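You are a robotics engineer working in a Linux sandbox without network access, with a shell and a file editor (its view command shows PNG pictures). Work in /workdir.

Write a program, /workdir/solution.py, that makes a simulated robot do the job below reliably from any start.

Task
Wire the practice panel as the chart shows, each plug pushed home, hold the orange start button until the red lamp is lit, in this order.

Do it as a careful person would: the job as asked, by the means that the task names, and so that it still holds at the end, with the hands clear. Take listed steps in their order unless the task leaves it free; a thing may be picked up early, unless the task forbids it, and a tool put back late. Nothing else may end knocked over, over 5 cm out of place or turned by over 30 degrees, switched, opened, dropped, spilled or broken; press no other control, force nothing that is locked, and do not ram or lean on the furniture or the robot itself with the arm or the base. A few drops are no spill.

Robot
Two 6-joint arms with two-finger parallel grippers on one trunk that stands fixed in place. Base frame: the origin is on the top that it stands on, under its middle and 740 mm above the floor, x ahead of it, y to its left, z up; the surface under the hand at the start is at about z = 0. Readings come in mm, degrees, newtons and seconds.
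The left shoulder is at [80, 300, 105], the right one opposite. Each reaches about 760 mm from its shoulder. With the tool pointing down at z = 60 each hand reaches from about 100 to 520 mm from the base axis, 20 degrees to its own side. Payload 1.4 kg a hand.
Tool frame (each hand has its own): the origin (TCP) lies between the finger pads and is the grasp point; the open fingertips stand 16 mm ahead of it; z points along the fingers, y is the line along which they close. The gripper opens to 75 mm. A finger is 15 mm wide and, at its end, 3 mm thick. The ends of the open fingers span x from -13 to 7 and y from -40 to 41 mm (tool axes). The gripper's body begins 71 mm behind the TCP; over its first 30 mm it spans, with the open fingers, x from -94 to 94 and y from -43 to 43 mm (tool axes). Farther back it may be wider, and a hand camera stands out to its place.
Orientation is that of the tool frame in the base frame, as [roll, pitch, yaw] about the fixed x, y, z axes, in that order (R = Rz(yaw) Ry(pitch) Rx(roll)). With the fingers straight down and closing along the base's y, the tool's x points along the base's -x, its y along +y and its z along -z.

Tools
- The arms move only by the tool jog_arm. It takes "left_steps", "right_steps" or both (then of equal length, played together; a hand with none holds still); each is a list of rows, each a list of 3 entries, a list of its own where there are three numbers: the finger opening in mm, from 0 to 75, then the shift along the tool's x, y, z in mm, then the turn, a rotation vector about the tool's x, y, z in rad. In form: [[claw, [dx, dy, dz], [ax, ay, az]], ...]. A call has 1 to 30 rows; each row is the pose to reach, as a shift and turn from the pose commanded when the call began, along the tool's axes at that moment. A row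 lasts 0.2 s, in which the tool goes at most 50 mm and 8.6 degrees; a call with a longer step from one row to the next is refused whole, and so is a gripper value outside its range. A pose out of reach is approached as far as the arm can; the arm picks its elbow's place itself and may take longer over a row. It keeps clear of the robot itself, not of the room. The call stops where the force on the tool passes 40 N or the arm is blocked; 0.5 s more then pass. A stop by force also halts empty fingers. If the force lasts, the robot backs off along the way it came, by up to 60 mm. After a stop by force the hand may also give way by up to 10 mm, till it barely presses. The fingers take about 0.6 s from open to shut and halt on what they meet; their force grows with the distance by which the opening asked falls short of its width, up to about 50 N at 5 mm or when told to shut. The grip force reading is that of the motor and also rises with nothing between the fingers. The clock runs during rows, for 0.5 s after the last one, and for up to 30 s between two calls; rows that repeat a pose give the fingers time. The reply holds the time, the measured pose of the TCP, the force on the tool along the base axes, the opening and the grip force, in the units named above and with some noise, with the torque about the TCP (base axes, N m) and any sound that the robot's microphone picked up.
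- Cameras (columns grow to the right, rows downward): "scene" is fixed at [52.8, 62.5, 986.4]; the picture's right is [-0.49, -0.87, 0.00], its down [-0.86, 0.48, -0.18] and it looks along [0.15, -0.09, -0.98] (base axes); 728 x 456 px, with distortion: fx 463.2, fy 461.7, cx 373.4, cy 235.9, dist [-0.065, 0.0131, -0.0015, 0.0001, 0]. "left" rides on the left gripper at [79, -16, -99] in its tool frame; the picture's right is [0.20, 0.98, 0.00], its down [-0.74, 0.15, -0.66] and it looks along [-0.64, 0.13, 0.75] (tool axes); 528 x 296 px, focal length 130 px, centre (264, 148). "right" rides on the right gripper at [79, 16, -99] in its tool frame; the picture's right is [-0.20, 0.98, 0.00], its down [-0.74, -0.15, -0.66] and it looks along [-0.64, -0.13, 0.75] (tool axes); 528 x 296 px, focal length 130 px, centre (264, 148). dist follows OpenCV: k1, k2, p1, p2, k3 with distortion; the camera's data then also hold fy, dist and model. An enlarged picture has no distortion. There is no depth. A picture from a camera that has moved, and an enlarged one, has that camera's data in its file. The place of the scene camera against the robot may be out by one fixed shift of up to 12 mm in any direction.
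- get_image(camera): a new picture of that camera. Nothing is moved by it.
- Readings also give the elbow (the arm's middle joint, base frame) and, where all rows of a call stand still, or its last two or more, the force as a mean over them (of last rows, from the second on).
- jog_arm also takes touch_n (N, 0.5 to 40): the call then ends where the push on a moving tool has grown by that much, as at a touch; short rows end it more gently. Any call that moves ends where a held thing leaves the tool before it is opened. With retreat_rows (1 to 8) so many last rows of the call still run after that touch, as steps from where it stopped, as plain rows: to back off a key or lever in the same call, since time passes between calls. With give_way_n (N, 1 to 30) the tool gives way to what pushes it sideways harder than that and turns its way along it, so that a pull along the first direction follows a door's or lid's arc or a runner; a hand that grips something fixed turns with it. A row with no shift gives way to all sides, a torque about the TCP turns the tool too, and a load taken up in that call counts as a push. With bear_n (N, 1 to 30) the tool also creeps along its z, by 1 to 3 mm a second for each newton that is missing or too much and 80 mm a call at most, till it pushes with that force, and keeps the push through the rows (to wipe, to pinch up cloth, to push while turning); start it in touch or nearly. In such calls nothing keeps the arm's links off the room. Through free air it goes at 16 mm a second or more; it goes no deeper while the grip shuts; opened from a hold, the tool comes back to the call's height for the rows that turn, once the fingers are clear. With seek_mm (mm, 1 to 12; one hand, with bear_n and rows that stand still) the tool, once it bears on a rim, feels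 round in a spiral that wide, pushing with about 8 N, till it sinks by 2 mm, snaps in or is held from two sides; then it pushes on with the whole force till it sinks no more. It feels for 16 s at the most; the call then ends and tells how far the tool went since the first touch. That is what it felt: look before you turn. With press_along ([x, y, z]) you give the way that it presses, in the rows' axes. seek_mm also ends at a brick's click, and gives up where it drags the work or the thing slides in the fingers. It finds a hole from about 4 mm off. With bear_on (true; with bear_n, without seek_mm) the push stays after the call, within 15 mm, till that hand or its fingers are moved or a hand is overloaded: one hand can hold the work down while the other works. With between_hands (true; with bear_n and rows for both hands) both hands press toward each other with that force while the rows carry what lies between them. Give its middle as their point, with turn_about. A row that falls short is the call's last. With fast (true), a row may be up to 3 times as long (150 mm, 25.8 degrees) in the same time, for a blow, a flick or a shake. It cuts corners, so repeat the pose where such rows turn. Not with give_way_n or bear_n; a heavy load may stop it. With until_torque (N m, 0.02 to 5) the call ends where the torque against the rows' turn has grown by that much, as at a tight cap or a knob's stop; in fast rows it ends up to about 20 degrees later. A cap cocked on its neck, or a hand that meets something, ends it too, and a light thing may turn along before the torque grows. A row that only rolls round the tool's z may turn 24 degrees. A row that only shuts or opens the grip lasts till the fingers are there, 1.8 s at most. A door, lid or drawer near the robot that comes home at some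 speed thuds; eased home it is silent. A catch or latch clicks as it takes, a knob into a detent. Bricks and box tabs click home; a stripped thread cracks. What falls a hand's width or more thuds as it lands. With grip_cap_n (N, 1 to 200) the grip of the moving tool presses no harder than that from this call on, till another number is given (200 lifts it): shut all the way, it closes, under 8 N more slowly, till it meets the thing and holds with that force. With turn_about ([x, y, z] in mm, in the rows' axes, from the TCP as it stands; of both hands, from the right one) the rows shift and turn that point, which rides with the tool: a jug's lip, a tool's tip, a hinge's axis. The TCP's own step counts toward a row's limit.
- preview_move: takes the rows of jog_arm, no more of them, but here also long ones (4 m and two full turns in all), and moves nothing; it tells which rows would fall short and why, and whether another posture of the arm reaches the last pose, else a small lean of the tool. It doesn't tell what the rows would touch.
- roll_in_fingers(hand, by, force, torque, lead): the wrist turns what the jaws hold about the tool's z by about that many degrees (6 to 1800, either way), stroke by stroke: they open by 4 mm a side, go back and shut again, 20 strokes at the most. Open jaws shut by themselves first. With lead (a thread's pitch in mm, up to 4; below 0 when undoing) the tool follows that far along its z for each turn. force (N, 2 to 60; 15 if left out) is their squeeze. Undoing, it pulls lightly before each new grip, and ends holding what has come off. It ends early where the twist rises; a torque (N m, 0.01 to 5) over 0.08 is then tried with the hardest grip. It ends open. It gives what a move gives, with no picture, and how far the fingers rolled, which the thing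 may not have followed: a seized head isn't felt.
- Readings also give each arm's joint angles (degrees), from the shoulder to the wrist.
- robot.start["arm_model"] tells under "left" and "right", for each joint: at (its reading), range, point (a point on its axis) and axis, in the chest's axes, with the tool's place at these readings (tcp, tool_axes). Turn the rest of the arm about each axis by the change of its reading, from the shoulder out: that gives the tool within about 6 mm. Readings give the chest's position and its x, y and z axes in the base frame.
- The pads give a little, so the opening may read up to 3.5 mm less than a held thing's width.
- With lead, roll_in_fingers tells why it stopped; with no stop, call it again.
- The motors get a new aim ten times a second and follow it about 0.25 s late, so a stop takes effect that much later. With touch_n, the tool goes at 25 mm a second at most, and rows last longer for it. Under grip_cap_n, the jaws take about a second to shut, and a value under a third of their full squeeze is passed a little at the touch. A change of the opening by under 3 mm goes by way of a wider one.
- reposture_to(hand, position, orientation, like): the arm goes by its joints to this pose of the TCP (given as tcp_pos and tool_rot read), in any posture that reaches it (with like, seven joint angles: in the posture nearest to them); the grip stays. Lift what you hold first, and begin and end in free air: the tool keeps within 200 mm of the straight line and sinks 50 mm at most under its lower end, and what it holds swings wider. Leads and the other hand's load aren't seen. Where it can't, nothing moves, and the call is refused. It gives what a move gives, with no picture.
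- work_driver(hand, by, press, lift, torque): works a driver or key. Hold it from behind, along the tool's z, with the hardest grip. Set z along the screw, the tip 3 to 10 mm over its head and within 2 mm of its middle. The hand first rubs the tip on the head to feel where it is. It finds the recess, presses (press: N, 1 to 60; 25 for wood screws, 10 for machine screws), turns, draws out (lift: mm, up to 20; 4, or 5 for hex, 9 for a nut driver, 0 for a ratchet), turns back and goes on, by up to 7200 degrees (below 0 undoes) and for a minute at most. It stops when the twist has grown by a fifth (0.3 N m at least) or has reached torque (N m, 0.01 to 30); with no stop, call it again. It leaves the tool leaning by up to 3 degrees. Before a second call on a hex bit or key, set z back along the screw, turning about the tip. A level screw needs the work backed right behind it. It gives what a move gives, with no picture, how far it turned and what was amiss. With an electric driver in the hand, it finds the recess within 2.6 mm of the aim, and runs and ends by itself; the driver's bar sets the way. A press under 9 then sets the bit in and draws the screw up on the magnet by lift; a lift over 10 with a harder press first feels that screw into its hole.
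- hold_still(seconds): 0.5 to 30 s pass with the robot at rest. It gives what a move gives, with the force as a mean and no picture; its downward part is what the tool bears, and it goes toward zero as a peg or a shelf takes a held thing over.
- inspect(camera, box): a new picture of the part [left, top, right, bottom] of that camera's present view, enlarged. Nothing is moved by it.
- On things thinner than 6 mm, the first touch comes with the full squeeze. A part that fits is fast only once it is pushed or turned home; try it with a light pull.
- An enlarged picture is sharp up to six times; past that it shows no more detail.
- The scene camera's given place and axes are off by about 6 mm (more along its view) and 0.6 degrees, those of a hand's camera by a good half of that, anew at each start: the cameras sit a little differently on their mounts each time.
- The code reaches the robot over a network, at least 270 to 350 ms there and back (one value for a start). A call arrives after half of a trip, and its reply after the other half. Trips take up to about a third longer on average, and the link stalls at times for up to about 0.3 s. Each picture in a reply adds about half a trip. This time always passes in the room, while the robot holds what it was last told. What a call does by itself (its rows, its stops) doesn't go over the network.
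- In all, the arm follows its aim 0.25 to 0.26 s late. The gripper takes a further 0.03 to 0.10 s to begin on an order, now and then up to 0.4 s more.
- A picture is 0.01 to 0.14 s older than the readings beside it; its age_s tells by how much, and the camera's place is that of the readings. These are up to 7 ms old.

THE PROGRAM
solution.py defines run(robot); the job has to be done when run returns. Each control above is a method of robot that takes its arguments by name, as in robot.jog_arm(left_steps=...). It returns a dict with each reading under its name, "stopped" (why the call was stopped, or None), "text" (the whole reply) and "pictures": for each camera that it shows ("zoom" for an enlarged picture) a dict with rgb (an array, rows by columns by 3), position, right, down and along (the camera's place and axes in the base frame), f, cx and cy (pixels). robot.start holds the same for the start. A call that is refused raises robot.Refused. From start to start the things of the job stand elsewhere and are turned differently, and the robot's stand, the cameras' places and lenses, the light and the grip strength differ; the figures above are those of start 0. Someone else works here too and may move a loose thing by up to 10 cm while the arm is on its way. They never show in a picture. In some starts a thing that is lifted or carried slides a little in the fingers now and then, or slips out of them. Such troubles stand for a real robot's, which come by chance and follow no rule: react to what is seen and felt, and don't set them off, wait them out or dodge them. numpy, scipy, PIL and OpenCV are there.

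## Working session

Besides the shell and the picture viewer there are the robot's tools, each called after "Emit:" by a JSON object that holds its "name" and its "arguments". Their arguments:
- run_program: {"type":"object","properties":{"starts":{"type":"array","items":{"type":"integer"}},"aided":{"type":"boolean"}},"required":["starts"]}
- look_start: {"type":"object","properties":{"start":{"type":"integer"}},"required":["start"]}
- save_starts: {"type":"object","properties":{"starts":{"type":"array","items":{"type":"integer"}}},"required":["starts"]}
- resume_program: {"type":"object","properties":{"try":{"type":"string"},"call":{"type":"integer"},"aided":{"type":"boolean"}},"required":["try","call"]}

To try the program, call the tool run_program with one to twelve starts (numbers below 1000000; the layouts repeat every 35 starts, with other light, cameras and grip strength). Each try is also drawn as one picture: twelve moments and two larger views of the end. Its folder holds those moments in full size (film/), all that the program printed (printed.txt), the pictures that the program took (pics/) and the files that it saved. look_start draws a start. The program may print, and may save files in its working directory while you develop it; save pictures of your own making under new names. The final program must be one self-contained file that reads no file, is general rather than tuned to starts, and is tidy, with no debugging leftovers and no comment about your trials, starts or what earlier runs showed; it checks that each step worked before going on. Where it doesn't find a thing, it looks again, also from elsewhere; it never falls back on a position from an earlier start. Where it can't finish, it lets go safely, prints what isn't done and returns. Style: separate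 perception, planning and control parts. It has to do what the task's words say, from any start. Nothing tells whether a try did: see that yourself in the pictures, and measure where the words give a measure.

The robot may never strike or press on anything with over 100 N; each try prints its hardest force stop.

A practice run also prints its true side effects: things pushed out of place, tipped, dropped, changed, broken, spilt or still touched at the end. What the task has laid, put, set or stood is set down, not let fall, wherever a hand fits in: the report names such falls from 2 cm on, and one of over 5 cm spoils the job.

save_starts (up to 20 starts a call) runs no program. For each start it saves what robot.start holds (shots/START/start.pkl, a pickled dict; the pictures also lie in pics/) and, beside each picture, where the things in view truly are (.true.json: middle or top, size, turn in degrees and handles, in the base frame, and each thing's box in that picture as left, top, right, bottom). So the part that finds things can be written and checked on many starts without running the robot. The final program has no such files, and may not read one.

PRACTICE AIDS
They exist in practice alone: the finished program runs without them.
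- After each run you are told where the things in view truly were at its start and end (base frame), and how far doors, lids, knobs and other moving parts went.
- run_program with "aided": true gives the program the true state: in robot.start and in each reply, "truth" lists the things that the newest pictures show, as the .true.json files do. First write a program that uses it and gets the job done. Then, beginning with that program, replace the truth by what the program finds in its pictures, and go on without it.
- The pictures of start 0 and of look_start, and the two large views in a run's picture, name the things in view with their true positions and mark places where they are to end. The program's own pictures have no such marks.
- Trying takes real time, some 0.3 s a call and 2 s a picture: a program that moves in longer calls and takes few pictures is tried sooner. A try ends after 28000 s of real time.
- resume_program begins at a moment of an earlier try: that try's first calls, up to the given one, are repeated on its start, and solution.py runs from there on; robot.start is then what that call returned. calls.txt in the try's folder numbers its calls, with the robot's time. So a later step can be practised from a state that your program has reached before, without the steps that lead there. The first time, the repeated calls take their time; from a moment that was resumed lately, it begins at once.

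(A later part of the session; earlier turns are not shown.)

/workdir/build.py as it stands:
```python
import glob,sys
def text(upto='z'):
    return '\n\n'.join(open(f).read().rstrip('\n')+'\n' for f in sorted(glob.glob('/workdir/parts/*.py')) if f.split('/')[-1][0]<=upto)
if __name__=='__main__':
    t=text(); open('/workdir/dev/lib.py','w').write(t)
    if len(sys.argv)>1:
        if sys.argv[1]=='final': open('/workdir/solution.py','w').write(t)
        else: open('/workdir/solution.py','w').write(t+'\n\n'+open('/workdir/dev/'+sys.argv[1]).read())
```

```bash
cd /workdir && cat parts/f_planning.py && cat dev/x1.py
```

```text
# ======================================================================================================
# Planning
# ======================================================================================================

BEST_GRIP_ANGLE, GRIP_ANGLES = 30.0, (10.0, 43.0)
PICK_OPENING, RELEASE_OPENING, WIDE_OPEN = 27.0, 20.0, 74.0
PIVOT_HEIGHT, PIVOT_SWING, WRIST_GIVE = 65.0, 54.0, 5.0
LEASH, EASY_FORCE, SNAP_FORCE = 255.0, 12.0, 20.0

# Ways to straddle a plug: the opening, how askew and how far off its middle the plug may lie, the least free room, the cost.
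STRADDLES = [(PICK_OPENING, 20, 0, 0, 0), (38, 40, 0, 0, 0.5), (19, 11, 0, 0, 4.5), (19, 11, 2.5, 0, 5.5),
             (19, 11, -2.5, 0, 5.5), (19, 11, 4.5, -2, 7), (19, 11, -4.5, -2, 7)]


def hand_balls(opening, camera_y):
    """Balls (x, y, z, radius) that cover a hand with some room for error, in the tool's frame."""
    finger = [(5, 14, 2), (-2, 14, 2), (3.5, 5, 3.5), (-9, 5, 3.5), (2, -8, 5.5), (-20, -7, 5.5), (-27, -15, 7), (0, -24, 8),
              (-35, -24, 8), (-44, -34, 10), (-2, -44, 11), (-28, -44, 11), (-53, -44, 11), (-67, -53, 12), (-82, -62, 14)]
    return np.array([(x, side * (opening / 2 + 0.8 * r), z, r) for x, z, r in finger for side in (-1, 1)]
                    + [(x, y, -77, 18) for x in (-6, -44, -82) for y in (-30, 0, 30)]
                    + [(-44, 0, z, 38) for z in (-110, -140, -170)]
                    + [(20, 0, -122, 16), (55, camera_y / 2, -118, 16), (88, camera_y, -109, 26)])


def plug_balls(held):
    along = np.array([(16, 2.5), (8, 2.5), (-4, 6.5), (-17, 6.5), (-30, 6.5)])
    return np.c_[apply(held, along[:, :1] * UP), along[:, 1]]


def tilted(camera_side, tilt):
    """Tool rotations with the fingers down and the camera toward a level direction, sunk by a tilt."""
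    angle = np.radians(tilt)[..., None]
    return frame(-np.cos(angle) * UP - np.sin(angle) * camera_side, np.cross(camera_side, UP), np.zeros(3))[..., :3, :3]


def shortfall(value, wanted):
    return np.maximum(1 - value / wanted, 0) ** 2


def overreach(sites, far_end, free):
    """The cost of taking a plug so far from its lead's other plug that this one may be dragged along."""
    return 0 if far_end is None else np.maximum(length(sites - far_end) - free, 0) / 25


@dataclass
class Choice:
    """A planned tool pose, what it costs, and the direction and the finger opening that belong to it."""
    cost: float
    tool: np.ndarray
    way: np.ndarray = None
    opening: float = None


def least_cost(choices):
    return choices[0].cost if choices else 999.0


def is_shallow(grasp):
    """A hand that leans sideways, or squeezes in beside something, holds a plug only by the fingers' ends."""
    return abs(grasp.tool[2, 1]) > 0.2 or grasp.opening < PICK_OPENING


@dataclass
class Room:
    """What the hands have to keep clear of. A socket is listed as blocked each time a plug fails to go in."""
    pole: np.ndarray
    chart: np.ndarray = None
    seated: dict = field(default_factory=dict)
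    blocked: list = field(default_factory=list)

    def plug_distance(self, points):
        return reduce(np.minimum, [segment_distance(points, top_of(socket), top_of(socket) + 65 * UP) - PLUG_RADIUS
                                   for socket in self.seated], np.full(points.shape[:-1], 999.0))

    def sight_room(self, eyes, target):
        """How far the lines of sight to a target pass from the seated plugs."""
        return self.plug_distance(target + np.linspace(0, 1, 25)[:, None] * (eyes - target)[:, None]).min(1)

    @staticmethod
    def hides(eyes, target):
        """Whether the panel is in the lines of sight to a target."""
        points = target + np.linspace(0.05, 1, 25)[:, None] * (eyes - target)[..., None, :]
        return box_distance(points, *FIXED_BOXES[0]).min(-1) < 3

    def solid_distance(self, points):
        """How far points are from the panel and the plugs in it."""
        return np.minimum(box_distance(points, *FIXED_BOXES[0]), self.plug_distance(points))

    def distance(self, points):
        x, _, z = np.moveaxis(points, -1, 0)
        from_pole = length(points[..., :2] - self.pole[:2])
        distances = [z, BACK_WALL - x, from_pole - 26, np.maximum(from_pole - 52, z - 40), self.plug_distance(points)]
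        distances += [box_distance(points, *box) for box in FIXED_BOXES]
        if self.chart is None:
            distances.append(box_distance(points, *CHART_ZONE))
        else:
            local = apply(inv(self.chart), points)
            behind = box_distance(local, CHART_SIZE * [0, -0.5, 0], CHART_SIZE * [1, 0.5, 1])
            distances.append(np.maximum(local @ CHART_NORMAL, behind) - 10)
        return reduce(np.minimum, distances)


class Planner:
    """Chooses poses and routes for one arm while the other stands still. It shuns postures that have failed."""

    def __init__(self, room, arm, other):
        self.room, self.arm, self.other, self.shunned = room, arm, other, []

    def shun(self, tool):
        self.shunned.append(self.arm.model.solve(tool)[0])

    def own_room(self, q, balls):
        """The least free room between a hand and its own arm or the camera pole, for a stack of joint angles."""
        model = self.arm.model
        hand, joints = apply(model.tool(q), balls[:, :3]), model.skeleton(q)
        upper_arm = joints[:, :1] + np.linspace(0, 0.8, 6)[:, None] * (joints[:, 1:2] - joints[:, :1])
        distances = [length(hand[:, :, None] - upper_arm[:, None]).min(2) - 42, length(hand[..., :2] - self.room.pole[:2]) - 26,
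                     segment_distance(hand, model.foot, model.foot + 90 * UP) - 50]
        return (reduce(np.minimum, distances) - balls[:, 3]).min(1)

    def other_distance(self, points):
        other = self.other
        chain = [other.model.foot, *other.model.skeleton(other.q)]
        rods = [*zip(chain, chain[1:], (55, 50, 45, 45, 42)), (chain[4], other.tool[:3, 3], 65), (chain[4], other.camera[:3, 3], 40)]
        return reduce(np.minimum, [segment_distance(points, a, b) - radius for a, b, radius in rods])

    def clearance(self, q, opening, held=None):
        """The least free room around the arm for a stack of joint angles."""
        model = self.arm.model
        balls = hand_balls(opening, model.seat[1, 3])
        balls = balls if held is None else np.r_[balls, plug_balls(held)]
        joints = model.skeleton(q)
        links = [joints[:, k] + share * (joints[:, k + 1] - joints[:, k]) for k in (0, 1) for share in (0.25, 0.5, 0.75, 1)]
        points = np.concatenate([apply(model.tool(q), balls[:, :3]), np.stack(links, 1), joints[:, 3:]], 1)
        distances = np.minimum(self.room.distance(points), self.other_distance(points)) - np.r_[balls[:, 3], [45] * 8, 42, 42]
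        return np.minimum(distances.min(1), self.own_room(q, balls))

    @staticmethod
    def slack(tools, anchor):
        """How much farther the hand can take a lead from its fixed end."""
        return np.full(tools.shape[:-2], LEASH) - (0 if anchor is None else length(tools[..., :3, 3] - anchor))

    def rate(self, stages, opening, least=0.0, wanted=12.0, held=None, anchor=None):
        """What it costs to go through each row of tool poses (stage, option, 4, 4); infinite where it cannot."""
        stages = np.asarray(stages)
        q, margin = self.arm.model.solve(stages)
        margin = margin.min(0)
        costs, able = np.full(len(margin), np.inf), np.flatnonzero(margin > 1.5)
        if len(able):
            q = q[:, able]
            clear = np.min([self.clearance(stage, opening, held) for stage in q], 0)
            clear = np.minimum(clear, self.slack(stages[:, able], anchor).min(0))
            twist = ((q[0, :, 4] - 90) / 60) ** 2 + (q[0, :, 5] / 150) ** 2
            twist += sum(9 * shortfall(length(q - failed).min(0), 50) for failed in self.shunned)
            costs[able] = np.where(clear < least, np.inf, twist + 4 * shortfall(margin[able], 10) + 4 * shortfall(clear, wanted))
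        return costs

    @staticmethod
    def ranked(costs, tools, ways=None, opening=None):
        return [Choice(costs[i], tools[i], None if ways is None else ways[i], opening)
                for i in np.argsort(costs) if np.isfinite(costs[i])]

    def rests(self):
        """Folded poses off to the arm's own side, where it is out of the way and out of the picture."""
        model = self.arm.model
        ahead, outward = bearing(model.base[:3, 0]), np.sign(model.kinematics.foot[1])
        swing, reach = grid(np.r_[-30:91:15.0], [230.0, 270.0])
        way = heading(ahead + outward * swing)
        tools = pose(tilted(-way, np.full(len(way), 35.0)), model.foot + reach[:, None] * way + 200 * UP)
        return self.ranked(self.rate([tools], WIDE_OPEN, 5, 60) + ((swing - 55) / 50) ** 2 + reach / 200, tools)

    def outlooks(self, target, stand_off, clearance, tilts=(10, 25, 40, 55), slants=(0,)):
        """Poses from which the camera has a target in free view: ahead of the fingers, or by a slant between them."""
        azimuth, tilt, roll, distance, slant = grid(np.r_[0:360:20.0], tilts, [-30.0, 0, 30], stand_off, slants)
        R = tilted(heading(azimuth), tilt) @ turn(UP, roll)
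        tools = pose(R, target - distance[:, None] * (R @ turn([0, 1, 0], -slant))[:, :, 2])
        hidden = shortfall(self.room.sight_room(apply(tools, self.arm.model.seat[:3, 3]), target), 12)
        return self.ranked(self.rate([tools], WIDE_OPEN, clearance, clearance + 30) + (tilt / 90) ** 2 + 2 * hidden, tools)

    def lookouts(self, target):
        """Outlooks from which the plug in the other hand is seen from the side."""
        choices = self.outlooks(target, [130.0, 170.0, 220.0, 280.0, 350.0], 20, (0, 12, 24, 36, 48), (0, 25, 50))
        for choice in choices:
            sight = apply(choice.tool, self.arm.model.seat[:3, 3]) - target
            sideways, steepness = abs(unit(sight) @ self.other.tool[:3, 1]), dip(-sight)
            hidden = self.room.sight_room(np.array([target + sight]), target + 20 * UP)[0] < 4
            choice.cost += 8 * shortfall(sideways, 0.85) + 20 * (sideways < 0.35) + 3 * hidden + length(sight) / 150
            choice.cost += ((steepness - 35) / 14) ** 4
        return sorted((choice for choice in choices if choice.cost < 20), key=lambda choice: choice.cost)

    def unlike(self, choices, count):
        """The best choice and others that differ most from it and from each other in their joint angles."""
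        q = self.arm.model.solve(np.array([choice.tool for choice in choices]).reshape(-1, 4, 4))[0]
        costs, taken = np.array([choice.cost for choice in choices]), [0][:len(choices)]
        while 0 < len(taken) < min(count, len(choices)):
            taken.append(int((length(q[:, None] - q[taken]).min(1) - 12 * costs).argmax()))
        return [choices[i] for i in taken]

    def grasps(self, plug, others=()):
        """Ways to take a loose plug by its body, best first. Each way is the direction to come in from."""
        model, axis, choices = self.arm.model, plug[:3, 2], []
        azimuth, tip, lean = grid(np.r_[0:360:9.0], np.r_[-24:25:8.0], np.r_[-24:25:8.0])
        turns = tilted(heading(bearing(axis) + azimuth), -tip) @ turn([1, 0, 0], lean)
        across, skew, along = np.moveaxis(axis @ turns, 1, 0)
        skew, to_turn = np.degrees(np.arcsin(skew.clip(-1, 1))), np.abs(np.degrees(np.arctan2(across, along)) - BEST_GRIP_ANGLE)
        plain = np.minimum(to_turn / 15 + 3 * (to_turn > PIVOT_SWING + 6), 8 + np.abs(along))
        plain += (lean / 9) ** 2 + (skew / 16) ** 2
        for opening, most_skew, aside, least, extra in STRADDLES:
            fair = (np.abs(skew) < most_skew) & (plain + extra < least_cost(choices) + 2)
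            R, balls = turns[fair], hand_balls(opening, model.seat[1, 3])
            if not len(R):
                continue
            tools = placed(R, PINCH + [0, aside, 0], apply(plug, [0, 0, -HOLD_BACK]))
            ways = unit(UP - R[:, 2:, 1] * R[:, :, 1] - 0.5 * R[:, :, 2])
            costs = plain[fair] + extra + self.rate([shifted(tools, rise * ways) for rise in (8, 45)], opening, least, 5)
            hand = apply(shifted(tools, -2 * UP), balls[:, :3])
            sunk = (self.room.solid_distance(hand) - balls[:, 3])[:, 8:].min(1)
            on_button = (box_distance(hand, *BUTTON_ZONE) < balls[:, 3]).any(1)
            costs += np.where(on_button | (sunk < least - 2), np.inf, 3 * shortfall(sunk, 8))
            costs += 6 * shortfall(self.own_room(model.solve(tools)[0], balls), 30)
            costs += 2 * self.room.hides(apply(tools, model.seat[:3, 3]) + 24 * ways, apply(plug, PLUG_MIDDLE))
            tips = apply(tools, [[1, side * (opening / 2 + 1.5), FINGER_TIP] for side in (-1, 1)])
            for other in others:
                costs += 12 * shortfall(segment_distance(tips, *apply(other, PLUG_ENDS)).min(1) - PLUG_RADIUS, 9)
            choices = sorted(choices + self.ranked(costs, tools, ways, opening), key=lambda choice: choice.cost)
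        return choices

    def pivots(self, held, here, toward, far_end=None, anchor=None):
        """Poses in which a wall of the panel has turned a held plug upright. Each way leads back from that wall.

        To spare the wrist, the hand may come at the wall askew."""
        angle = grip_angle(held)
        turned = np.clip(BEST_GRIP_ANGLE - WRIST_GIVE * np.sign(angle - BEST_GRIP_ANGLE) - angle, -PIVOT_SWING, PIVOT_SWING)
        walls, outs = square_outline(PIVOT_HEIGHT * UP, PANEL_HALF, 11)
        site, askew, extra = grid(np.arange(len(walls)), np.r_[-30:31:6.0], [0.0, 10.0])
        sites, ways = walls[site] + PLUG_RADIUS * outs[site], heading(bearing(outs[site]) + askew)
        tools = placed(tilted(np.sign(turned) * ways, angle + turned - np.sign(turned) * extra), PINCH, sites)
        start = self.pivot_start(held, tools, ways)
        costs = self.rate([tools, start, shifted(start, 45 * UP)], 2 * PLUG_RADIUS, 0, 6, anchor=anchor)
        costs += self.rate([start], 2 * PLUG_RADIUS, 0, 6, held) / 2 + 1.5 * (extra > 0) + (askew / 18) ** 2
        costs += overreach(sites, far_end, 150)
        return self.ranked(costs + length(sites - here) / 60 + length(sites - toward) / 150, tools, ways)

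    @staticmethod
    def pivot_start(held, tool, way):
        """The pose from which the pin sets out toward the wall, low enough to ride up it."""
        tip = apply(tool @ held, PIN_TIP)
        beyond = ((apply(tool, PINCH) - tip) * way).sum(-1) - PLUG_RADIUS
        return shifted(tool, (beyond[..., None] + 12) * way - np.clip(tip[..., 2:] - 24, 0, 16) * UP)

    def insertions(self, held, socket, anchor=None):
        """Tool poses with the held plug home in a socket. The camera sees the socket, and the arm has room to push."""
        model = self.arm.model
        tools = seated_plug(socket) @ pose(turn(UP, np.r_[0:360:10.0]), np.zeros(3)) @ inv(held)
        stages = [tools, shifted(tools, (PIN_LENGTH + 4) * UP), shifted(tools, 70 * UP)]
        costs = self.rate(stages, RELEASE_OPENING, 0, 14, anchor=anchor)
        aims = model.aim_to_press(model.solve(tools)[0], held[:3, 3], SNAP_FORCE + 2)
        costs += 3 * shortfall(self.own_room(aims, hand_balls(0, model.seat[1, 3])) + 15, 25).clip(0, 3)
        costs += 3 * shortfall(model.kinematics.margin(aims) + 2, 6).clip(0, 3)
        free = self.room.sight_room(apply(stages[1], model.seat[:3, 3]), top_of(socket))
        return self.ranked(costs + np.where(free < 4, np.inf, 4 * shortfall(free, 22)), tools)

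    def stir(self, held, count):
        """Joint angles that bring the held pin down beside its place, across it, round it as there is room, and back.

        From one count to the next it comes down on another side."""
        model, here = self.arm.model, self.arm.tool
        offsets = np.r_[0:25 if count == 1 else 45:4.0][:, None, None] * heading(137 * count + np.r_[0:391:15.0]) - UP
        q, margin = model.solve(shifted(here, offsets))
        clear = self.clearance(q.reshape(-1, 6), 2 * PLUG_RADIUS, held).reshape(margin.shape)
        widest = np.cumprod((clear[1:] > min(clear[0, 0], 0) - 1) & (margin[1:] > 1), 0).sum(0)
        beside = offsets[min(widest[12], 4), 12]
        entry = model.solve(shifted(here, np.array([28 * UP, beside + 28 * UP, beside, -UP])))[0]
        return [*entry, *q[widest, np.arange(len(widest))], self.arm.q]

    def drags(self, held, anchor=None):
        """Poses to which the hand can slide a plug that it holds on the table. Each way is its pin's direction."""
        start = shifted(self.arm.tool, 6 * UP)
        azimuth, distance, twist = grid(np.r_[0:360:20.0], [35.0, 60.0], [-30.0, 0, 30])
        stages = [placed(turn(UP, share * twist) @ start[:3, :3], PINCH,
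                         apply(start, PINCH) + share * distance[:, None] * heading(azimuth)) for share in (0.25, 0.6, 1)]
        plugs = stages[-1] @ held
        free = self.room.solid_distance(apply(plugs, PLUG_ENDS)).min(1)
        costs = self.rate(stages, 2 * PLUG_RADIUS, -4, 3, held, anchor) + 10 * shortfall(free, 50) + (twist / 40) ** 2
        return self.ranked(costs, stages[-1], heading(bearing(plugs[:, :3, 2])))

    def tows(self, held, plug):
        """Poses in which the lead of a held plug has pulled its other plug out into the open."""
        azimuth, height, pull = grid(np.r_[0:360:10.0], [140.0, 220.0], [80.0, 150.0])
        ways, end = heading(azimuth), apply(plug, PLUG_ENDS[0])
        sites = end + np.sqrt((CORD_LENGTH + pull) ** 2 - height ** 2)[:, None] * ways + height[:, None] * UP
        tools = pose(tilted(heading(bearing(self.arm.model.foot - sites)), height / 6), sites)
        cord = end + np.linspace(0.1, 0.9, 17)[:, None, None] * (sites - end)
        towed = (end + (pull - 25)[:, None] * ways) * [1, 1, 0] + PLUG_RADIUS * UP
        feet = np.array([self.arm.model.foot, self.other.model.foot])
        costs = self.rate([tools], 2 * PLUG_RADIUS, 15, 50, held) + pull / 70
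        costs += 8 * shortfall(np.minimum(self.room.distance(cord), length(cord[..., None, :2] - feet[:, :2]).min(-1) - 45).min(0), 10).clip(0, 3)
        costs += 10 * shortfall(self.room.solid_distance(towed).clip(0), 70) + 30 * shortfall(length(towed[:, None] - feet).min(1), 190)
        return self.ranked(costs, tools)

    def berths(self, held, near, others, far_end=None, anchor=None):
        """Poses that lay a held plug on the open table, as flat as the hand can. Each way is its pin's direction."""
        sites = np.concatenate([square_outline(np.zeros(3), PANEL_HALF + apart, 7)[0] for apart in (70, 120)])
        site, azimuth = grid(np.arange(len(sites)), np.r_[0:360:30.0])
        side = np.sign(grip_angle(held))
        R = tilted(heading(azimuth), np.full(len(site), np.clip(grip_angle(held) - 90 * side, -24, 24)))
        tools, balls = placed(R, PINCH, sites[site]), np.r_[plug_balls(held), hand_balls(0, 0)[:4]]
        tools = shifted(tools, -(apply(tools[0], balls[:, :3])[:, 2] - balls[:, 3]).min() * UP)
        costs = self.rate([shifted(tools, rise * UP) for rise in (8, 60)], RELEASE_OPENING, 0, 6, anchor=anchor)
        costs += sum(8 * shortfall(length(sites[site] - other[:3, 3]), 70) for other in others)
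        costs += overreach(sites[site], far_end, 220) + 3 * (sites[site, 0] > PANEL_HALF[0])
        return self.ranked(costs + length(sites[site] - near) / 80, tools, side * heading(azimuth))

    def handiest(self, berths, held):
        """The berth of a held plug from which this arm can take it best."""
        def cost(berth):
            grasps = self.grasps(frame(berth.way, UP, np.r_[(berth.tool @ held)[:2, 3], PLUG_RADIUS]))
            return berth.cost + least_cost(grasps)
        return min(berths[:60:2], key=cost)

    def presses(self, button, lamp):
        """Poses with the shut fingertips on a button and a lamp in the camera's view."""
        azimuth, tilt = grid(np.r_[0:360:15.0], [0.0, 10, 20, 30])
        tools = placed(tilted(heading(azimuth), tilt), SHUT_TIPS, button)
        costs = self.rate([shifted(tools, rise * UP) for rise in (6, 35, 70)], 0, 0, 5)
        crowd = self.room.plug_distance(apply(tools, hand_balls(0, 0)[:, :3])).min(1)
        eyes = apply(tools, self.arm.model.seat[:3, 3])
        hidden = shortfall(self.room.sight_room(eyes, lamp), 20) + shortfall(angle_between(lamp - eyes, button - eyes), 12)
        return self.ranked(costs + ((tilt - 15) / 20) ** 2 + 4 * shortfall(crowd, 50) + 4 * hidden, tools)

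    def route(self, goal, opening, held=None, anchor=None):
        """Joint angles to pass on the way to a goal, keeping clear of everything; None if there is no way."""
        model, ends = self.arm.model, np.array([self.arm.q, goal])
        lifted = [model.solve(shifted(model.tool(ends), rise * UP))[0] for rise in (30, 70, 130)]
        raised = [ends + [0, -back, fold, -fold / 2, 0, 0] for back, fold in ((10, 0), (20, 8), (35, 25), (45, 15))]
        aside = [model.solve(shifted(model.tool(ends), 70 * way + 30 * UP))[0] for way in heading(np.r_[0:360:60.0])]
        for passes, leeway in ((lifted + raised, 2), (lifted + raised + aside, 7)):
            nodes = np.r_[ends, np.clip(np.concatenate(passes), *(model.kinematics.limits + [3, -3]).T)]
            order = self.cheapest_way(nodes, leeway, opening, held, anchor)
            if order:
                return nodes[order]

    def cheapest_way(self, nodes, leeway, opening, held, anchor):
        """The nodes to pass from the first to the second. No room on the way is by a leeway tighter than at the ends."""
        pairs = np.array(np.triu_indices(len(nodes), 1))
        shares = (1 - np.cos(np.linspace(0, np.pi, 17)))[:, None] / 2
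        paths = nodes[pairs[0], None] + shares * (nodes[pairs[1]] - nodes[pairs[0]])[:, None]
        tools = self.arm.model.tool(paths)
        steps = length(np.diff(tools[..., :3, 3], axis=1)) + 1.5 * length(np.diff(paths, axis=1))
        clear, slack = self.clearance(paths.reshape(-1, 6), opening, held).reshape(len(paths), -1), self.slack(tools, anchor)
        over_panel = np.maximum(1 - box_distance(tools[..., :2, 3], -PANEL_HALF, PANEL_HALF) / 60, 0).clip(0, 1)
        toll = 1 + 25 * shortfall(np.minimum(clear, slack), 30) + 8 * shortfall(tools[..., 2, 3], 110 + 90 * over_panel)
        costs = 30 + (steps * (toll[:, 1:] + toll[:, :-1]) / 2).sum(1)
        allowed = np.all([room.min(1) > min(0, room[0, 0], room[0, -1]) - leeway for room in (clear, slack)], 0)
        graph = np.zeros((len(nodes), len(nodes)))
        graph[tuple(pairs[:, allowed])] = costs[allowed]
        totals, before = dijkstra(graph, directed=False, indices=0, return_predecessors=True)
        if not np.isfinite(totals[1]):
            return []
        order = [1]
        while before[order[0]] != 0:
            order.insert(0, before[order[0]])
        return order
exec(open('/workdir/dev/hooks.py').read())
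_run=run
def run(robot):
    t=time.process_time(); w=time.time(); G['cap']=1700
    try: _run(robot)
    except TimeUp: print('dev time cap'); log('TIME CAP')
    log('cpu',time.process_time()-t,'wall',time.time()-w)
```

```bash
cd /workdir && sed -n 280,343p parts/i_job.py && sed -n 1,125p parts/h_skills.py
```

```text
        self.looked_over = True

    # --- Starting the circuit ---

    def start_circuit(self):
        presses = [(worker, press) for worker in self.workers for press in
                   worker.planner.unlike(worker.planner.presses(top_of('START'), top_of('RUN')), 2)]
        if not presses:
            raise Setback('no hand reaches the start button')
        worker, press = sorted(presses, key=lambda option: option[1].cost)[self.setbacks.count('button') % len(presses)]
        self.looked_over = False
        try:
            self.lamp_lit = worker.hold_start(press)
        finally:
            self.clear_hands()
        if not self.lamp_lit:
            raise Setback('the red lamp did not light')

    # --- The whole ---

    def due_tasks(self):
        """What is to be done, by name. The wiring is looked over when it is whole, and again after the button."""
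        tasks = {socket: partial(self.check_socket, socket) for socket in sorted(self.doubtful)}
        for colour in self.open_leads():
            if self.doubtful & set(self.wiring[colour]):
                continue
            if colour in self.stuck and self.anchor(colour) is not None:
                tasks[f'free {colour}'] = partial(self.free_plug, colour)
            else:
                tasks[colour] = partial(self.wire_one, colour)
        if not tasks and not self.looked_over:
            return {'look': self.look_over}
        return tasks if tasks or self.lamp_lit else {'button': self.start_circuit}

    def work(self):
        """Do one task after another, putting off those that keep failing, until all is done or too much has gone wrong."""
        for _ in range(60):
            tasks = self.due_tasks()
            if not tasks or len(self.setbacks) >= MOST_SETBACKS:
                return
            name = min(tasks, key=lambda name: self.setbacks.count(name) // PATIENCE)
            try:
                tasks[name]()
            except Setback as setback:
                print(f'Setback: {setback}.')
                self.setbacks += [name] * (PATIENCE if isinstance(setback, Blockage) else 1)

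    def report(self):
        if self.wiring is None:
            return 'Not done: nothing is wired and the start button was not pressed.'
        missing = [f'{colour} plug in {socket}' for colour in self.wiring for socket in self.wiring[colour]
                   if socket in self.doubtful or socket not in self.room.seated]
        missing += [] if self.lamp_lit else ['start button held until the red lamp is lit']
        return f"Not done: {', '.join(missing)}." if missing else 'Done: the panel is wired and the red lamp was lit.'


def run(robot):
    job = Job(robot)
    try:
        job.survey()
        job.work()
    except Setback as setback:
        print(f'Stopped: {setback}.')
    print(job.report())
# ======================================================================================================
# Skills: what one arm does by sight
# ======================================================================================================

HOME_TOLERANCE = 1.3


def is_home(rise):
    return rise is not None and rise < HOME_TOLERANCE


class Worker:
    """An arm with its planner and its camera. Its partner works the other arm, and watches when it plugs in.

    held is the pose of the plug in its fingers. far_end is where the lead's other plug is, and anchor the same
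    if that one is seated."""

    def __init__(self, room, arm, other):
        self.room, self.arm, self.planner = room, arm, Planner(room, arm, other)
        self.partner = self.colour = self.held = self.anchor = self.far_end = None
        self.seats, self.resting, self.watching = [], False, False

    def travel(self, goal, opening=None):
        """Go to a tool pose by a free route."""
        arm, loaded = self.arm, self.held is not None
        arm.opening, arm.model.fix = arm.opening if opening is None else opening, IDENTITY
        self.resting = self.watching = False
        for _ in range(2):
            route = self.planner.route(arm.model.solve(goal)[0], max(arm.gap, arm.opening), self.held, self.anchor if loaded else None)
            if route is None:
                raise Setback(f'the {arm.name} arm has no free route')
            hindrance = arm.move(route, 0.7 if loaded else 1.0)
            if hindrance == MET:
                break
            if length(arm.tool[:3, 3] - goal[:3, 3]) < 15:
                return
        self.planner.shun(goal)
        raise Setback(f'the {arm.name} arm {hindrance or SHORT} on its way')

    def lift(self, height):
        """Raise the tool straight up, as far as the arm can."""
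        for rise in (height, height / 2, height / 4):
            with suppress(Setback):
                return self.arm.glide(shifted(self.arm.tool, rise * UP))

    def rest(self):
        """Draw the arm back to its own side."""
        for choice in [] if self.resting else self.planner.rests()[:4]:
            try:
                self.travel(choice.tool, WIDE_OPEN)
                self.resting = True
                break
            except Setback:
                self.lift(30)
        if not self.resting:
            raise Setback(f'the {self.arm.name} arm cannot draw back')

    # --- Seeing ---

    def sight(self, points):
        """Look at some points. If the panel is in the view, learn from it where the hand truly is."""
        view = self.arm.look(points)
        if locate_on_panel(view):
            self.arm.model.learn(self.arm.q, view.pose)
        return view

    def sight_fingers(self):
        """Learn where the camera sits on the hand from the open fingers, until two pictures agree on it."""
        arm = self.arm
        if len(self.seats) < 2 or np.sort(length(np.array(self.seats) - arm.model.seat[:3, 3]))[1] > 0.7:
            seat = find_camera_seat(arm.look_at_hand(cube(FINGER_MARK * [1, 0, 0.7], [1, 60, 22])), arm.gap)
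            if seat is not None:
                self.seats.append(seat[:3, 3])
                arm.model.seat = pose(seat[:3, :3], np.median(self.seats, 0))

    def calibrate(self):
        """Learn the camera's seat and the arm's errors from several views of the fingers and the panel."""
        self.sight_fingers()
        for choice in self.planner.unlike(self.planner.outlooks(PANEL_TOP * UP, [130.0, 190.0], 45), 9):
            with suppress(Setback):
                self.travel(choice.tool, WIDE_OPEN)
                self.sight_fingers()
                self.sight(cube(PANEL_TOP * UP, [115, 180, 0]))
            if len(self.arm.model.sightings) >= 4:
                break

    def watch(self, socket):
        """Go to where the camera has a socket and the partner's plug in view from the side, if it can."""
        for choice in self.planner.unlike(self.planner.lookouts(top_of(socket))[:80], 3):
            with suppress(Setback):
                self.travel(choice.tool, WIDE_OPEN)
                self.watching = self.sight(disc(top_of(socket), 90)).located
            if self.watching:
                break

    def sight_lying(self, plug, radius):
        """The loose plug that is nearest to where one was, and the other plugs in view; or None."""
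        middle = apply(plug, PLUG_MIDDLE)
        for wider in (1, 1.6):
            near_panel = radius > 100 and self.room.solid_distance(middle) < 50
            view = (self.sight if near_panel else self.arm.look)(disc(middle, wider * radius))
            ignored = unlikely_pixels(view, self.room)
            found = {colour: find_lying_plugs(view, colour, ignored, plug if colour == self.colour else None)
                     for colour in LEAD_COLOURS}
            found[self.colour].sort(key=lambda sighting: length(sighting.middle - middle) - 30 * sighting.worth)
            if found[self.colour] and length(found[self.colour][0].middle - middle) < radius:
                return found[self.colour].pop(0).pose, [sighting.pose for sighting in sum(found.values(), [])]

    def sight_rise(self, socket):
        """How far a plug stands out of a socket that is in view; None if none is seen in it."""
        lookers = [self] + [self.partner] * self.partner.watching
        views = [worker.sight(cube(top_of(socket) + 15 * UP, [45, 45, 20])) for worker in lookers]
        rises = [find_standing_plug(view, self.colour, socket) for view in views if view.located]
        rises = [rise for rise in rises if rise is not None]
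        return np.mean(rises) if rises else None

    def examine(self, socket):
        """How far a plug stands out of a socket, looked at from several sides; None if the socket is empty."""
        rises = []
        for choice in self.planner.unlike(self.planner.outlooks(top_of(socket) + 15 * UP, [110.0, 150.0], 25, (25, 40)), 4):
            with suppress(Setback):
                self.travel(choice.tool, WIDE_OPEN)
                rises += [rise for rise in [self.sight_rise(socket)] if rise is not None]
            if len(rises) > 1 or rises and rises[0] < HOME_TOLERANCE / 2:
                break
```

```bash
cd /workdir && cat parts/g_control.py && cat dev/hooks.py && cat dev/lg.sh
```

```text
# ======================================================================================================
# Control
# ======================================================================================================

MET, SHORT = 'met something', 'fell short'


class Setback(Exception):
    """A step did not work."""


class Blockage(Setback):
    """A step is not worth trying again before other things have been moved."""


class Rig:
    """Passes calls on to the robot, and keeps its latest readings and the sounds it has heard."""

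    def __init__(self, robot):
        self.robot, self.start, self.readings, self.sounds = robot, robot.start, dict(robot.start), []

    def call(self, control, **arguments):
        try:
            reply = getattr(self.robot, control)(**arguments)
        except self.robot.Refused as refusal:
            raise Setback(f'{control} was refused: {refusal}')
        self.readings.update(reply)
        self.sounds += [line for line in reply['text'].splitlines() if line.startswith('heard')]
        return reply

    def heard(self, sound, since):
        return any(sound in line for line in self.sounds[since:])

    def picture(self, camera, whole=None, points=None):
        """A new picture, enlarged to the given points as far as the whole view has them."""
        if points is None:
            return self.call('get_image', camera=camera)['pictures'][camera]
        pixels = np.clip(whole.project(points), 0, whole.size)
        size = whole.size * np.clip((np.ptp(pixels, axis=0) / whole.size).max(), 1 / 6, 0.98)
        corner = np.clip((pixels.min(0) + pixels.max(0) - size) / 2, 0, whole.size - size)
        box = [int(round(value)) for value in (*corner, *(corner + size))]
        return self.call('inspect', camera=camera, box=box)['pictures']['zoom']


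def interpolate(places, known, rows):
    return np.stack([np.interp(places, known, column) for column in rows.T], 1)


def eased(effort):
    """Rising shares of a move, a row each, that start and end gently and do at most one unit of effort."""
    for count in range(2, 999):
        speeds = np.minimum(1, np.minimum(np.arange(1, count + 1) / 2.5, np.arange(count, 0, -1) ** 1.5 / 6))
        if speeds.sum() >= effort:
            return np.cumsum(speeds) / speeds.sum()


class Arm:
    """One arm. It moves in joint space, with the motors' aim ahead of the joints by their friction (in degrees)."""

    FRICTION = np.array([0.2, 0.5, 0.42, 0.42, 0.35, 0.3])
    ROW_MM, ROW_DEGREES, ROWS = 36.0, 7.0, 30

    def __init__(self, rig, name, robot_pose):
        self.rig, self.name = rig, name
        self.first_picture = rig.start['pictures'][name]
        self.kinematics = Kinematics(rig.start['arm_model'][name], np.array(rig.start['chest position']))
        self.model = ArmModel(self.kinematics, robot_pose, inv(self.read_tool(rig.start)) @ camera_pose(self.first_picture))
        self.lead, self.opening = np.zeros(6), float(np.clip(self.gap, 0, 75))

    def read_tool(self, readings):
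        angles, position = (readings[f'{self.name}_{key}'] for key in ('tool_rot', 'tcp_pos'))
        return pose(Rotation.from_euler('xyz', angles, degrees=True).as_matrix(), position)

    @property
    def q(self):
        return self.kinematics.solve(self.read_tool(self.rig.readings))[0]

    @property
    def unloaded(self):
        """The joint angles that the arm would go to if it pressed on nothing."""
        return self.q + self.lead - self.lead.clip(-self.FRICTION, self.FRICTION)

    @property
    def tool(self):
        return self.model.tool(self.q)

    @property
    def camera(self):
        return self.tool @ self.model.seat

    @property
    def gap(self):
        return self.rig.readings[f'{self.name}_finger_gap']

    def look(self, points=None):
        picture = self.rig.picture(self.name, View(self.first_picture, self.camera, (0, 0)), points)
        return View(picture, self.camera, self.model.doubt)

    def look_at_hand(self, points):
        """A view of points of the tool's frame, posed in that frame."""
        return View(self.rig.picture(self.name, View(self.first_picture, self.model.seat, (0, 0)), points), self.model.seat, (0, 0))

    def steps(self, changes):
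        return {f'{self.name}_steps': [[self.opening, change[:3, 3].tolist(), np.radians(rotvec(change[:3, :3])).tolist()]
                                       for change in changes]}

    def can_follow(self, waypoints):
        """Whether the robot itself expects to get through some joint angles."""
        corners = np.r_[[self.q], waypoints]
        done = np.r_[0, np.cumsum(length(np.diff(corners, axis=0)) + 10)]
        tools = self.kinematics.forward(interpolate(np.linspace(0, done[-1], self.ROWS), done, corners))
        return 'fall short' not in self.rig.call('preview_move', **self.steps(inv(tools[0]) @ tools[1:]))['text']

    def set_fingers(self, opening, **options):
        self.opening = float(opening)
        self.rig.call('jog_arm', **self.steps([IDENTITY] * 3), **options)

    def move(self, waypoints, pace=1.0, pressing=False):
        """Go through joint angles. Gives what hindered the arm, if anything did."""
        corners = np.r_[[self.unloaded], np.clip(waypoints, *(self.kinematics.limits + [0.6, -0.6]).T)]
        path = np.concatenate([np.linspace(a, b, 2 + int(np.abs(b - a).max()))[1:] for a, b in zip(corners, corners[1:])])
        leads, turned_at = [self.lead.clip(-self.FRICTION, self.FRICTION)], corners[0]
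        for q in path:
            going = np.abs(q - turned_at) > 0.04
            leads.append(np.where(going, np.sign(q - turned_at), leads[-1] / self.FRICTION).clip(-1, 1) * self.FRICTION)
            turned_at = np.where(going, q, turned_at)
        aims = np.r_[corners[:1], path] + leads
        tools = self.kinematics.forward(aims)
        changes = change_between(tools[:-1], tools[1:])
        efforts = np.maximum(length(changes[:, :3]) / self.ROW_DEGREES, length(changes[:, 3:]) / self.ROW_MM) / pace
        done = np.r_[0, np.cumsum(efforts + 1e-9)]
        hindrance, aim = self.play(interpolate(np.r_[0, eased(done[-1]), 1] * done[-1], done, aims))
        self.lead = aim - self.q
        if not pressing:
            slid = (np.abs(self.q - corners[0]) > 0.12) & (np.abs(leads[-1]) >= self.FRICTION) & (hindrance is None)
            self.lead = np.where(slid, leads[-1], self.lead.clip(-self.FRICTION, self.FRICTION))
        return hindrance

    def play(self, aims):
        """Give the motors one aim after another. Gives what hindered that, and the aim that they are left with."""
        rows = self.kinematics.forward(aims)
        for first in range(1, len(rows), self.ROWS):
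            reply = self.rig.call('jog_arm', **self.steps(inv(rows[first - 1]) @ rows[first:first + self.ROWS]))
            short = re.search(r'as far as the arm can: row (\d+)', reply['text'])
            if reply['stopped']:
                return MET, self.q
            if short:
                return SHORT, aims[first + int(short[1]) - 2:][:2].mean(0)
        return None, aims[-1]

    def glide(self, goal, pace=0.4, pressing=False):
        """Move the tool along a straight line. Gives what hindered it."""
        start = self.model.tool(self.unloaded)
        change = change_between(start, goal)
        shares = np.linspace(0, 1, 2 + int(length(change) / 8))[1:]
        q, margin = self.model.solve(np.array([nudged(start, share * change) for share in shares]))
        if margin[-1] < -2.5:
            raise Setback(f'the {self.name} arm cannot reach its goal')
        return self.move(q, pace, pressing)

    def settle(self, goal, point, tolerance):
        """Glide until a point of the tool is where the goal pose has it."""
        for _ in range(3):
            hindrance = self.glide(goal)
            miss = length(apply(self.tool, point) - apply(goal, point))
            if hindrance == MET or miss < tolerance:
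                break
        if hindrance == MET or hindrance and miss > tolerance + 2:
            raise Setback(f'the {self.name} hand {hindrance}')

    def bear(self, goal, point, force, pace=0.12):
        """Go to a pose close by, with the aim so far beyond it that a point of the tool presses down with a force."""
        return self.move([self.model.aim_to_press(self.model.solve(goal)[0], point, force)], pace, pressing=True)
# dev-only logging hooks
import pickle,time,sys
np.set_printoptions(precision=1,suppress=True,linewidth=200)
G={'n':0,'ws':[]}
class TimeUp(Exception): pass
def log(*a):
    rig=G.get('rig')
    with open('log.txt','a') as f: print('[%d %.0fs]'%(G['n'],rig.readings['time'] if rig else 0),*[('%.1f'%x if isinstance(x,(float,np.floating)) else x) for x in a],file=f)
def setup(job):
    G.update(job=job,rig=job.rig); t=job.rig.start.get('truth')
    if t:
        b=[x for x in t if x['name']=='orange start button']; l=[x for x in t if x['name']=='red run lamp']
        if b and l:
            R=turn(UP,np.float64(l[0]['yaw']+90)); G['W']=inv(pose(R,np.array(b[0]['centre'])*[1,1,0]-R@[48,-25,0]))
def true_poses(c):
    out=[]
    for t in G['rig'].readings.get('truth') or []:
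        if t['name']==c+' plug' and 'W' in G:
            a=np.radians(90-t.get('tilt',90)); d=heading(t['yaw']-90.)*np.cos(a)-np.sin(a)*UP; out.append(G['W']@frame(d,UP if a<1.4 else [0,1,0],np.array(t['centre'])+8*d))
    return out
def brief(p): return np.r_[apply(p,[0,0,-8.]),bearing(p[:3,2]),np.degrees(np.arcsin(-p[2,2]))].round().astype(int).tolist()
def true_plugs(c): return [brief(p) for p in true_poses(c)]
def record(kind,view,w,colour=None):
    room=G['job'].room
    d=dict(kind=kind,n=G['n'],f=view.f,centre=view.centre,pose=view.pose.copy(),doubt=view.doubt,seated=dict(room.seated),chart=room.chart,true={c:true_poses(c) for c in LEAD_COLOURS},colour=colour)
    if w is not None: d.update(arm=w.arm.name,q=w.arm.q,seat=w.arm.model.seat,held=w.held,tool=w.arm.tool,colour=w.colour,gap=w.arm.gap)
    d['rgb']=cv2.imencode('.jpg',view.rgb,[cv2.IMWRITE_JPEG_QUALITY,97,cv2.IMWRITE_JPEG_SAMPLING_FACTOR,cv2.IMWRITE_JPEG_SAMPLING_FACTOR_444])[1]
    with open('views.pkl','ab') as f: pickle.dump(d,f)
def snapshot():
    job=G['job']; d={k:v for k,v in job.__dict__.items() if k not in('rig','workers','failed_steps')}
    d['workers']=[({k:v for k,v in w.__dict__.items() if k not in('room','arm','planner','partner')},dict(w.arm.model.__dict__,kinematics=None),w.arm.lead,w.arm.opening) for w in job.workers]
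    d['room']=dict(job.room.__dict__); d['scene']=job.scene.pose; d['W']=G.get('W')
    with open('states.pkl','ab') as f: pickle.dump((G['n'],d),f)
_call=Rig.call
def call(self,control,**a):
    if self.readings['time']>G.get('cap',1e9): raise TimeUp()
    G['rig']=self; r=_call(self,control,**a); G['n']+=1
    extra=[l.replace('the commanded pose','cp')[:90+60*(control=='preview_move')] for l in r['text'].split('\n') if not l.startswith(('left_','right_','time','chest','stops so far')) and 'joints allow' not in l and control not in('inspect','get_image','hold_still') and 'every row' not in l]
    if extra: log('  !',extra)
    return r
Rig.call=call
def worker_of(arm): return [w for w in G['job'].workers if w.arm is arm][0]
_look=Arm.look
def look(self,points=None):
    v=_look(self,points); f=sys._getframe(1); kind=f.f_code.co_name
    if kind!='sight': record(kind,v,worker_of(self))
    return v
Arm.look=look
_sight=Worker.sight
def sight(self,points):
    v=_sight(self,points); f=sys._getframe(1)
    while f.f_code.co_name.startswith('<'): f=f.f_back
    kind=f.f_code.co_name+('_side' if self.watching else '')
    record(kind,v,self)
    if not v.located: log('  no panel',kind)
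    return v
Worker.sight=sight
_look2=Arm.look_at_hand
def look_at_hand(self,points):
    v=_look2(self,points); record(sys._getframe(1).f_code.co_name,v,worker_of(self)); return v
Arm.look_at_hand=look_at_hand
def wrap(cls,name,after=None,before=None):
    f=getattr(cls,name)
    def g(self,*a,**k):
        if before: before(self,*a,**k)
        r=f(self,*a,**k)
        if after: after(self,r,*a)
        return r
    g.__name__=name; setattr(cls,name,g)
def held_text(h): return 'ang %.1f back %.1f sunk %.1f'%(grip_angle(h),*grip_place(h))
_learn=ArmModel.learn
def learn(self,q,camera):
    d=change_between(self.tool(q),camera@inv(self.seat)); _learn(self,q,camera)
    if np.abs(d[3:]).max()>4 and len(self.sightings)>3: log('  learn',d)
ArmModel.learn=learn
wrap(Job,'__init__',lambda s,r,*a:setup(s))
wrap(Job,'survey',lambda s,r:[log('CAL',w.arm.name,len(w.arm.model.sightings),w.arm.model.errors,np.array(w.seats).tolist() if len(w.seats)!=2 else w.seats[0]) for w in s.workers])
wrap(Job,'look_down',lambda s,r,*a:record('scene',r,None))
wrap(Job,'due_tasks',before=lambda s:snapshot())
wrap(Job,'choose_step',lambda s,r,c,plugs,o:log('STEP',c,[brief(p) for p in plugs],'true',true_plugs(c),'->',r and (r.worker.arm.name,r.plugger.arm.name,r.socket,brief(r.plug)[:2],'cost %.1f grasp %.1f open %.0f angle %.0f'%(r.cost,r.grasp.cost,r.grasp.opening,grip_angle(inv(r.grasp.tool)@r.plug)))))
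wrap(Job,'search_by_hand',before=lambda s,c:log('HANDSEARCH',c))
wrap(Job,'study_chart',before=lambda s:log('STUDY CHART'))
wrap(Job,'check_socket',before=lambda s,c:log('CHECK',c))
wrap(Worker,'look_over',lambda s,r,*a:log('LOOKED OVER',s.arm.name,'unseen',r))
wrap(Worker,'examine',lambda s,r,*a:log('  examined',a,r,true_plugs(s.colour)))
wrap(Worker,'watch',lambda s,r,*a:log('  watch',s.watching,'eye',s.arm.camera[:3,3]-top_of(a[0]),'side %.2f'%abs(unit(s.arm.camera[:3,3]-top_of(a[0]))@s.partner.arm.tool[:3,1]),'holder az %.0f'%bearing(s.partner.arm.camera[:3,3]-top_of(a[0]))))
wrap(Worker,'grip',lambda s,r,*a:log('  grip',held_text(s.held),'at',s.arm.tool[:3,3]))
wrap(Worker,'unplug',lambda s,r,*a:log('UNPLUGGED',a,true_plugs(s.colour)))
wrap(Worker,'tow',lambda s,r,*a:log('TOWED',s.arm.tool[:3,3],true_plugs(s.colour)))
wrap(Job,'free_plug',before=lambda s,c:log('FREE',c))
_fs=find_standing_plug
def find_standing_plug(*a):
    r=_fs(*a); log('  rise',r); return r
_fh=find_held_plug
def find_held_plug(views,*a):
    r=_fh(views,*a); G['nv']=len(views); return r
wrap(Worker,'lay_down',lambda s,r,*a:log('LAID',s.arm.tool[:3,3],true_plugs(s.colour)))
wrap(Worker,'sight_lying',lambda s,r,*a:log('  lying',r and brief(r[0]),'others',r and len(r[1]),'true',true_plugs(s.colour)) if r else log('NOT SEEN LYING',a[1]))
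def after_held(s,r,*a):
    G['held']='None' if r is None else held_text(r.pose)+' y%.1f b%.2f p%.2f v%d'%(r.pose[1,3],r.body,r.pin,G['nv'])
    if not a: log('  held',G['held'],'gap',s.arm.gap)
wrap(Worker,'sight_held',after_held)
def after_socket(s,r,*a):
    est=s.arm.tool@s.held; c=apply(est,[0,0,-8.]); t=min(true_poses(s.colour),key=lambda p:length(p[:3,3]-c),default=None); tx=''
    if t is not None:
        ray=unit(c-s.arm.camera[:3,3]); tx='| err %s truelean %.0f'%(c-apply(t,[0,0,-8.]),angle_between(t[:3,2],-UP))
    log('  socket off',r,'lean',angle_between(est[:3,2],-UP),G['held'],tx)
wrap(Worker,'sight_socket',after_socket)
wrap(Worker,'pivot',lambda s,r,*a:log('pivoted',s.arm.tool[:3,3],true_plugs(s.colour)))
wrap(Worker,'insert',lambda s,r,*a:log('INSERTED',a[0],r,true_plugs(s.colour)))
wrap(Worker,'plug_in',lambda s,r,*a:r or log('PLUG_IN FAILED'))
wrap(Worker,'push_home',lambda s,r,*a:log('  rise after push' if r else 'PUSH FAILED',(s.arm.tool@s.held)[2,3]-SOCKET_TOP,true_plugs(s.colour)))
_lit=lamp_is_lit
def lamp_is_lit(v):
    r=_lit(v); log('LAMP',r); return r
wrap(Worker,'drag',lambda s,r,*a:log('DRAGGED',r,true_plugs(s.colour)))
wrap(Worker,'sweep',lambda s,r,*a:log('SWEPT',true_plugs(s.colour)))
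wrap(Worker,'enter',lambda s,r,*a:r or log('ENTER FAILED'))
wrap(Worker,'take',lambda s,r,*a:log('  grip: lean %.0f open %.0f cost %.1f'%(np.degrees(np.arcsin(r.tool[2,1])),r.opening,r.cost)))
_move=Arm.move
def move(self,waypoints,pace=1.0,pressing=False,**o):
    r=_move(self,waypoints,pace,pressing,**o)
    if pressing: log('  press: lead',self.tool[:3,3]-self.model.tool(self.unloaded)[:3,3],'at',self.tool[:3,3],'F',np.array(self.rig.readings[self.name+'_contact_force']),'T',np.round(self.rig.readings[self.name+'_torque'],2).tolist())
    return r
Arm.move=move
_init=Setback.__init__
def sinit(self,*a): _init(self,*a); log('  (raise)',*a)
Setback.__init__=sinit
#!/bin/bash
# lg.sh RUN [from to] : compact log
f=/workdir/runs/$1/log.txt
if [ -z "$2" ]; then grep -v -E "press:|socket off|  lying|  grip|  held|no panel pivot|snap|pivoted|CAL|  rise|watch True" $f | sed 's/ true \[\[.*->/ ->/; s/ True \[\[.*//' | awk '{k=($3=="!")?"!":$0; if(k=="!"&&p=="!"){c++} else {if(c)print "     (+"c" more !)"; c=0; print}; p=k}' | cut -c1-170
else awk -v a=$2 -v b=$3 '{n=substr($1,2)+0} n>=a&&n<=b' $f | awk '{k=($3=="!")?"!":$0; if(k=="!"&&p=="!"){c++} else {if(c)print "     (+"c" more !)"; c=0; print}; p=k}' | cut -c1-190; fi
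```

```bash
cd /workdir && cp -r parts parts_v5 && python build.py x1.py && python -c "import ast;ast.parse(open('solution.py').read())" && df -h . | tail -1 && du -sh runs
```

```text
/dev/vda        252G  5.1G   77G   7% /
3.5G	runs
```

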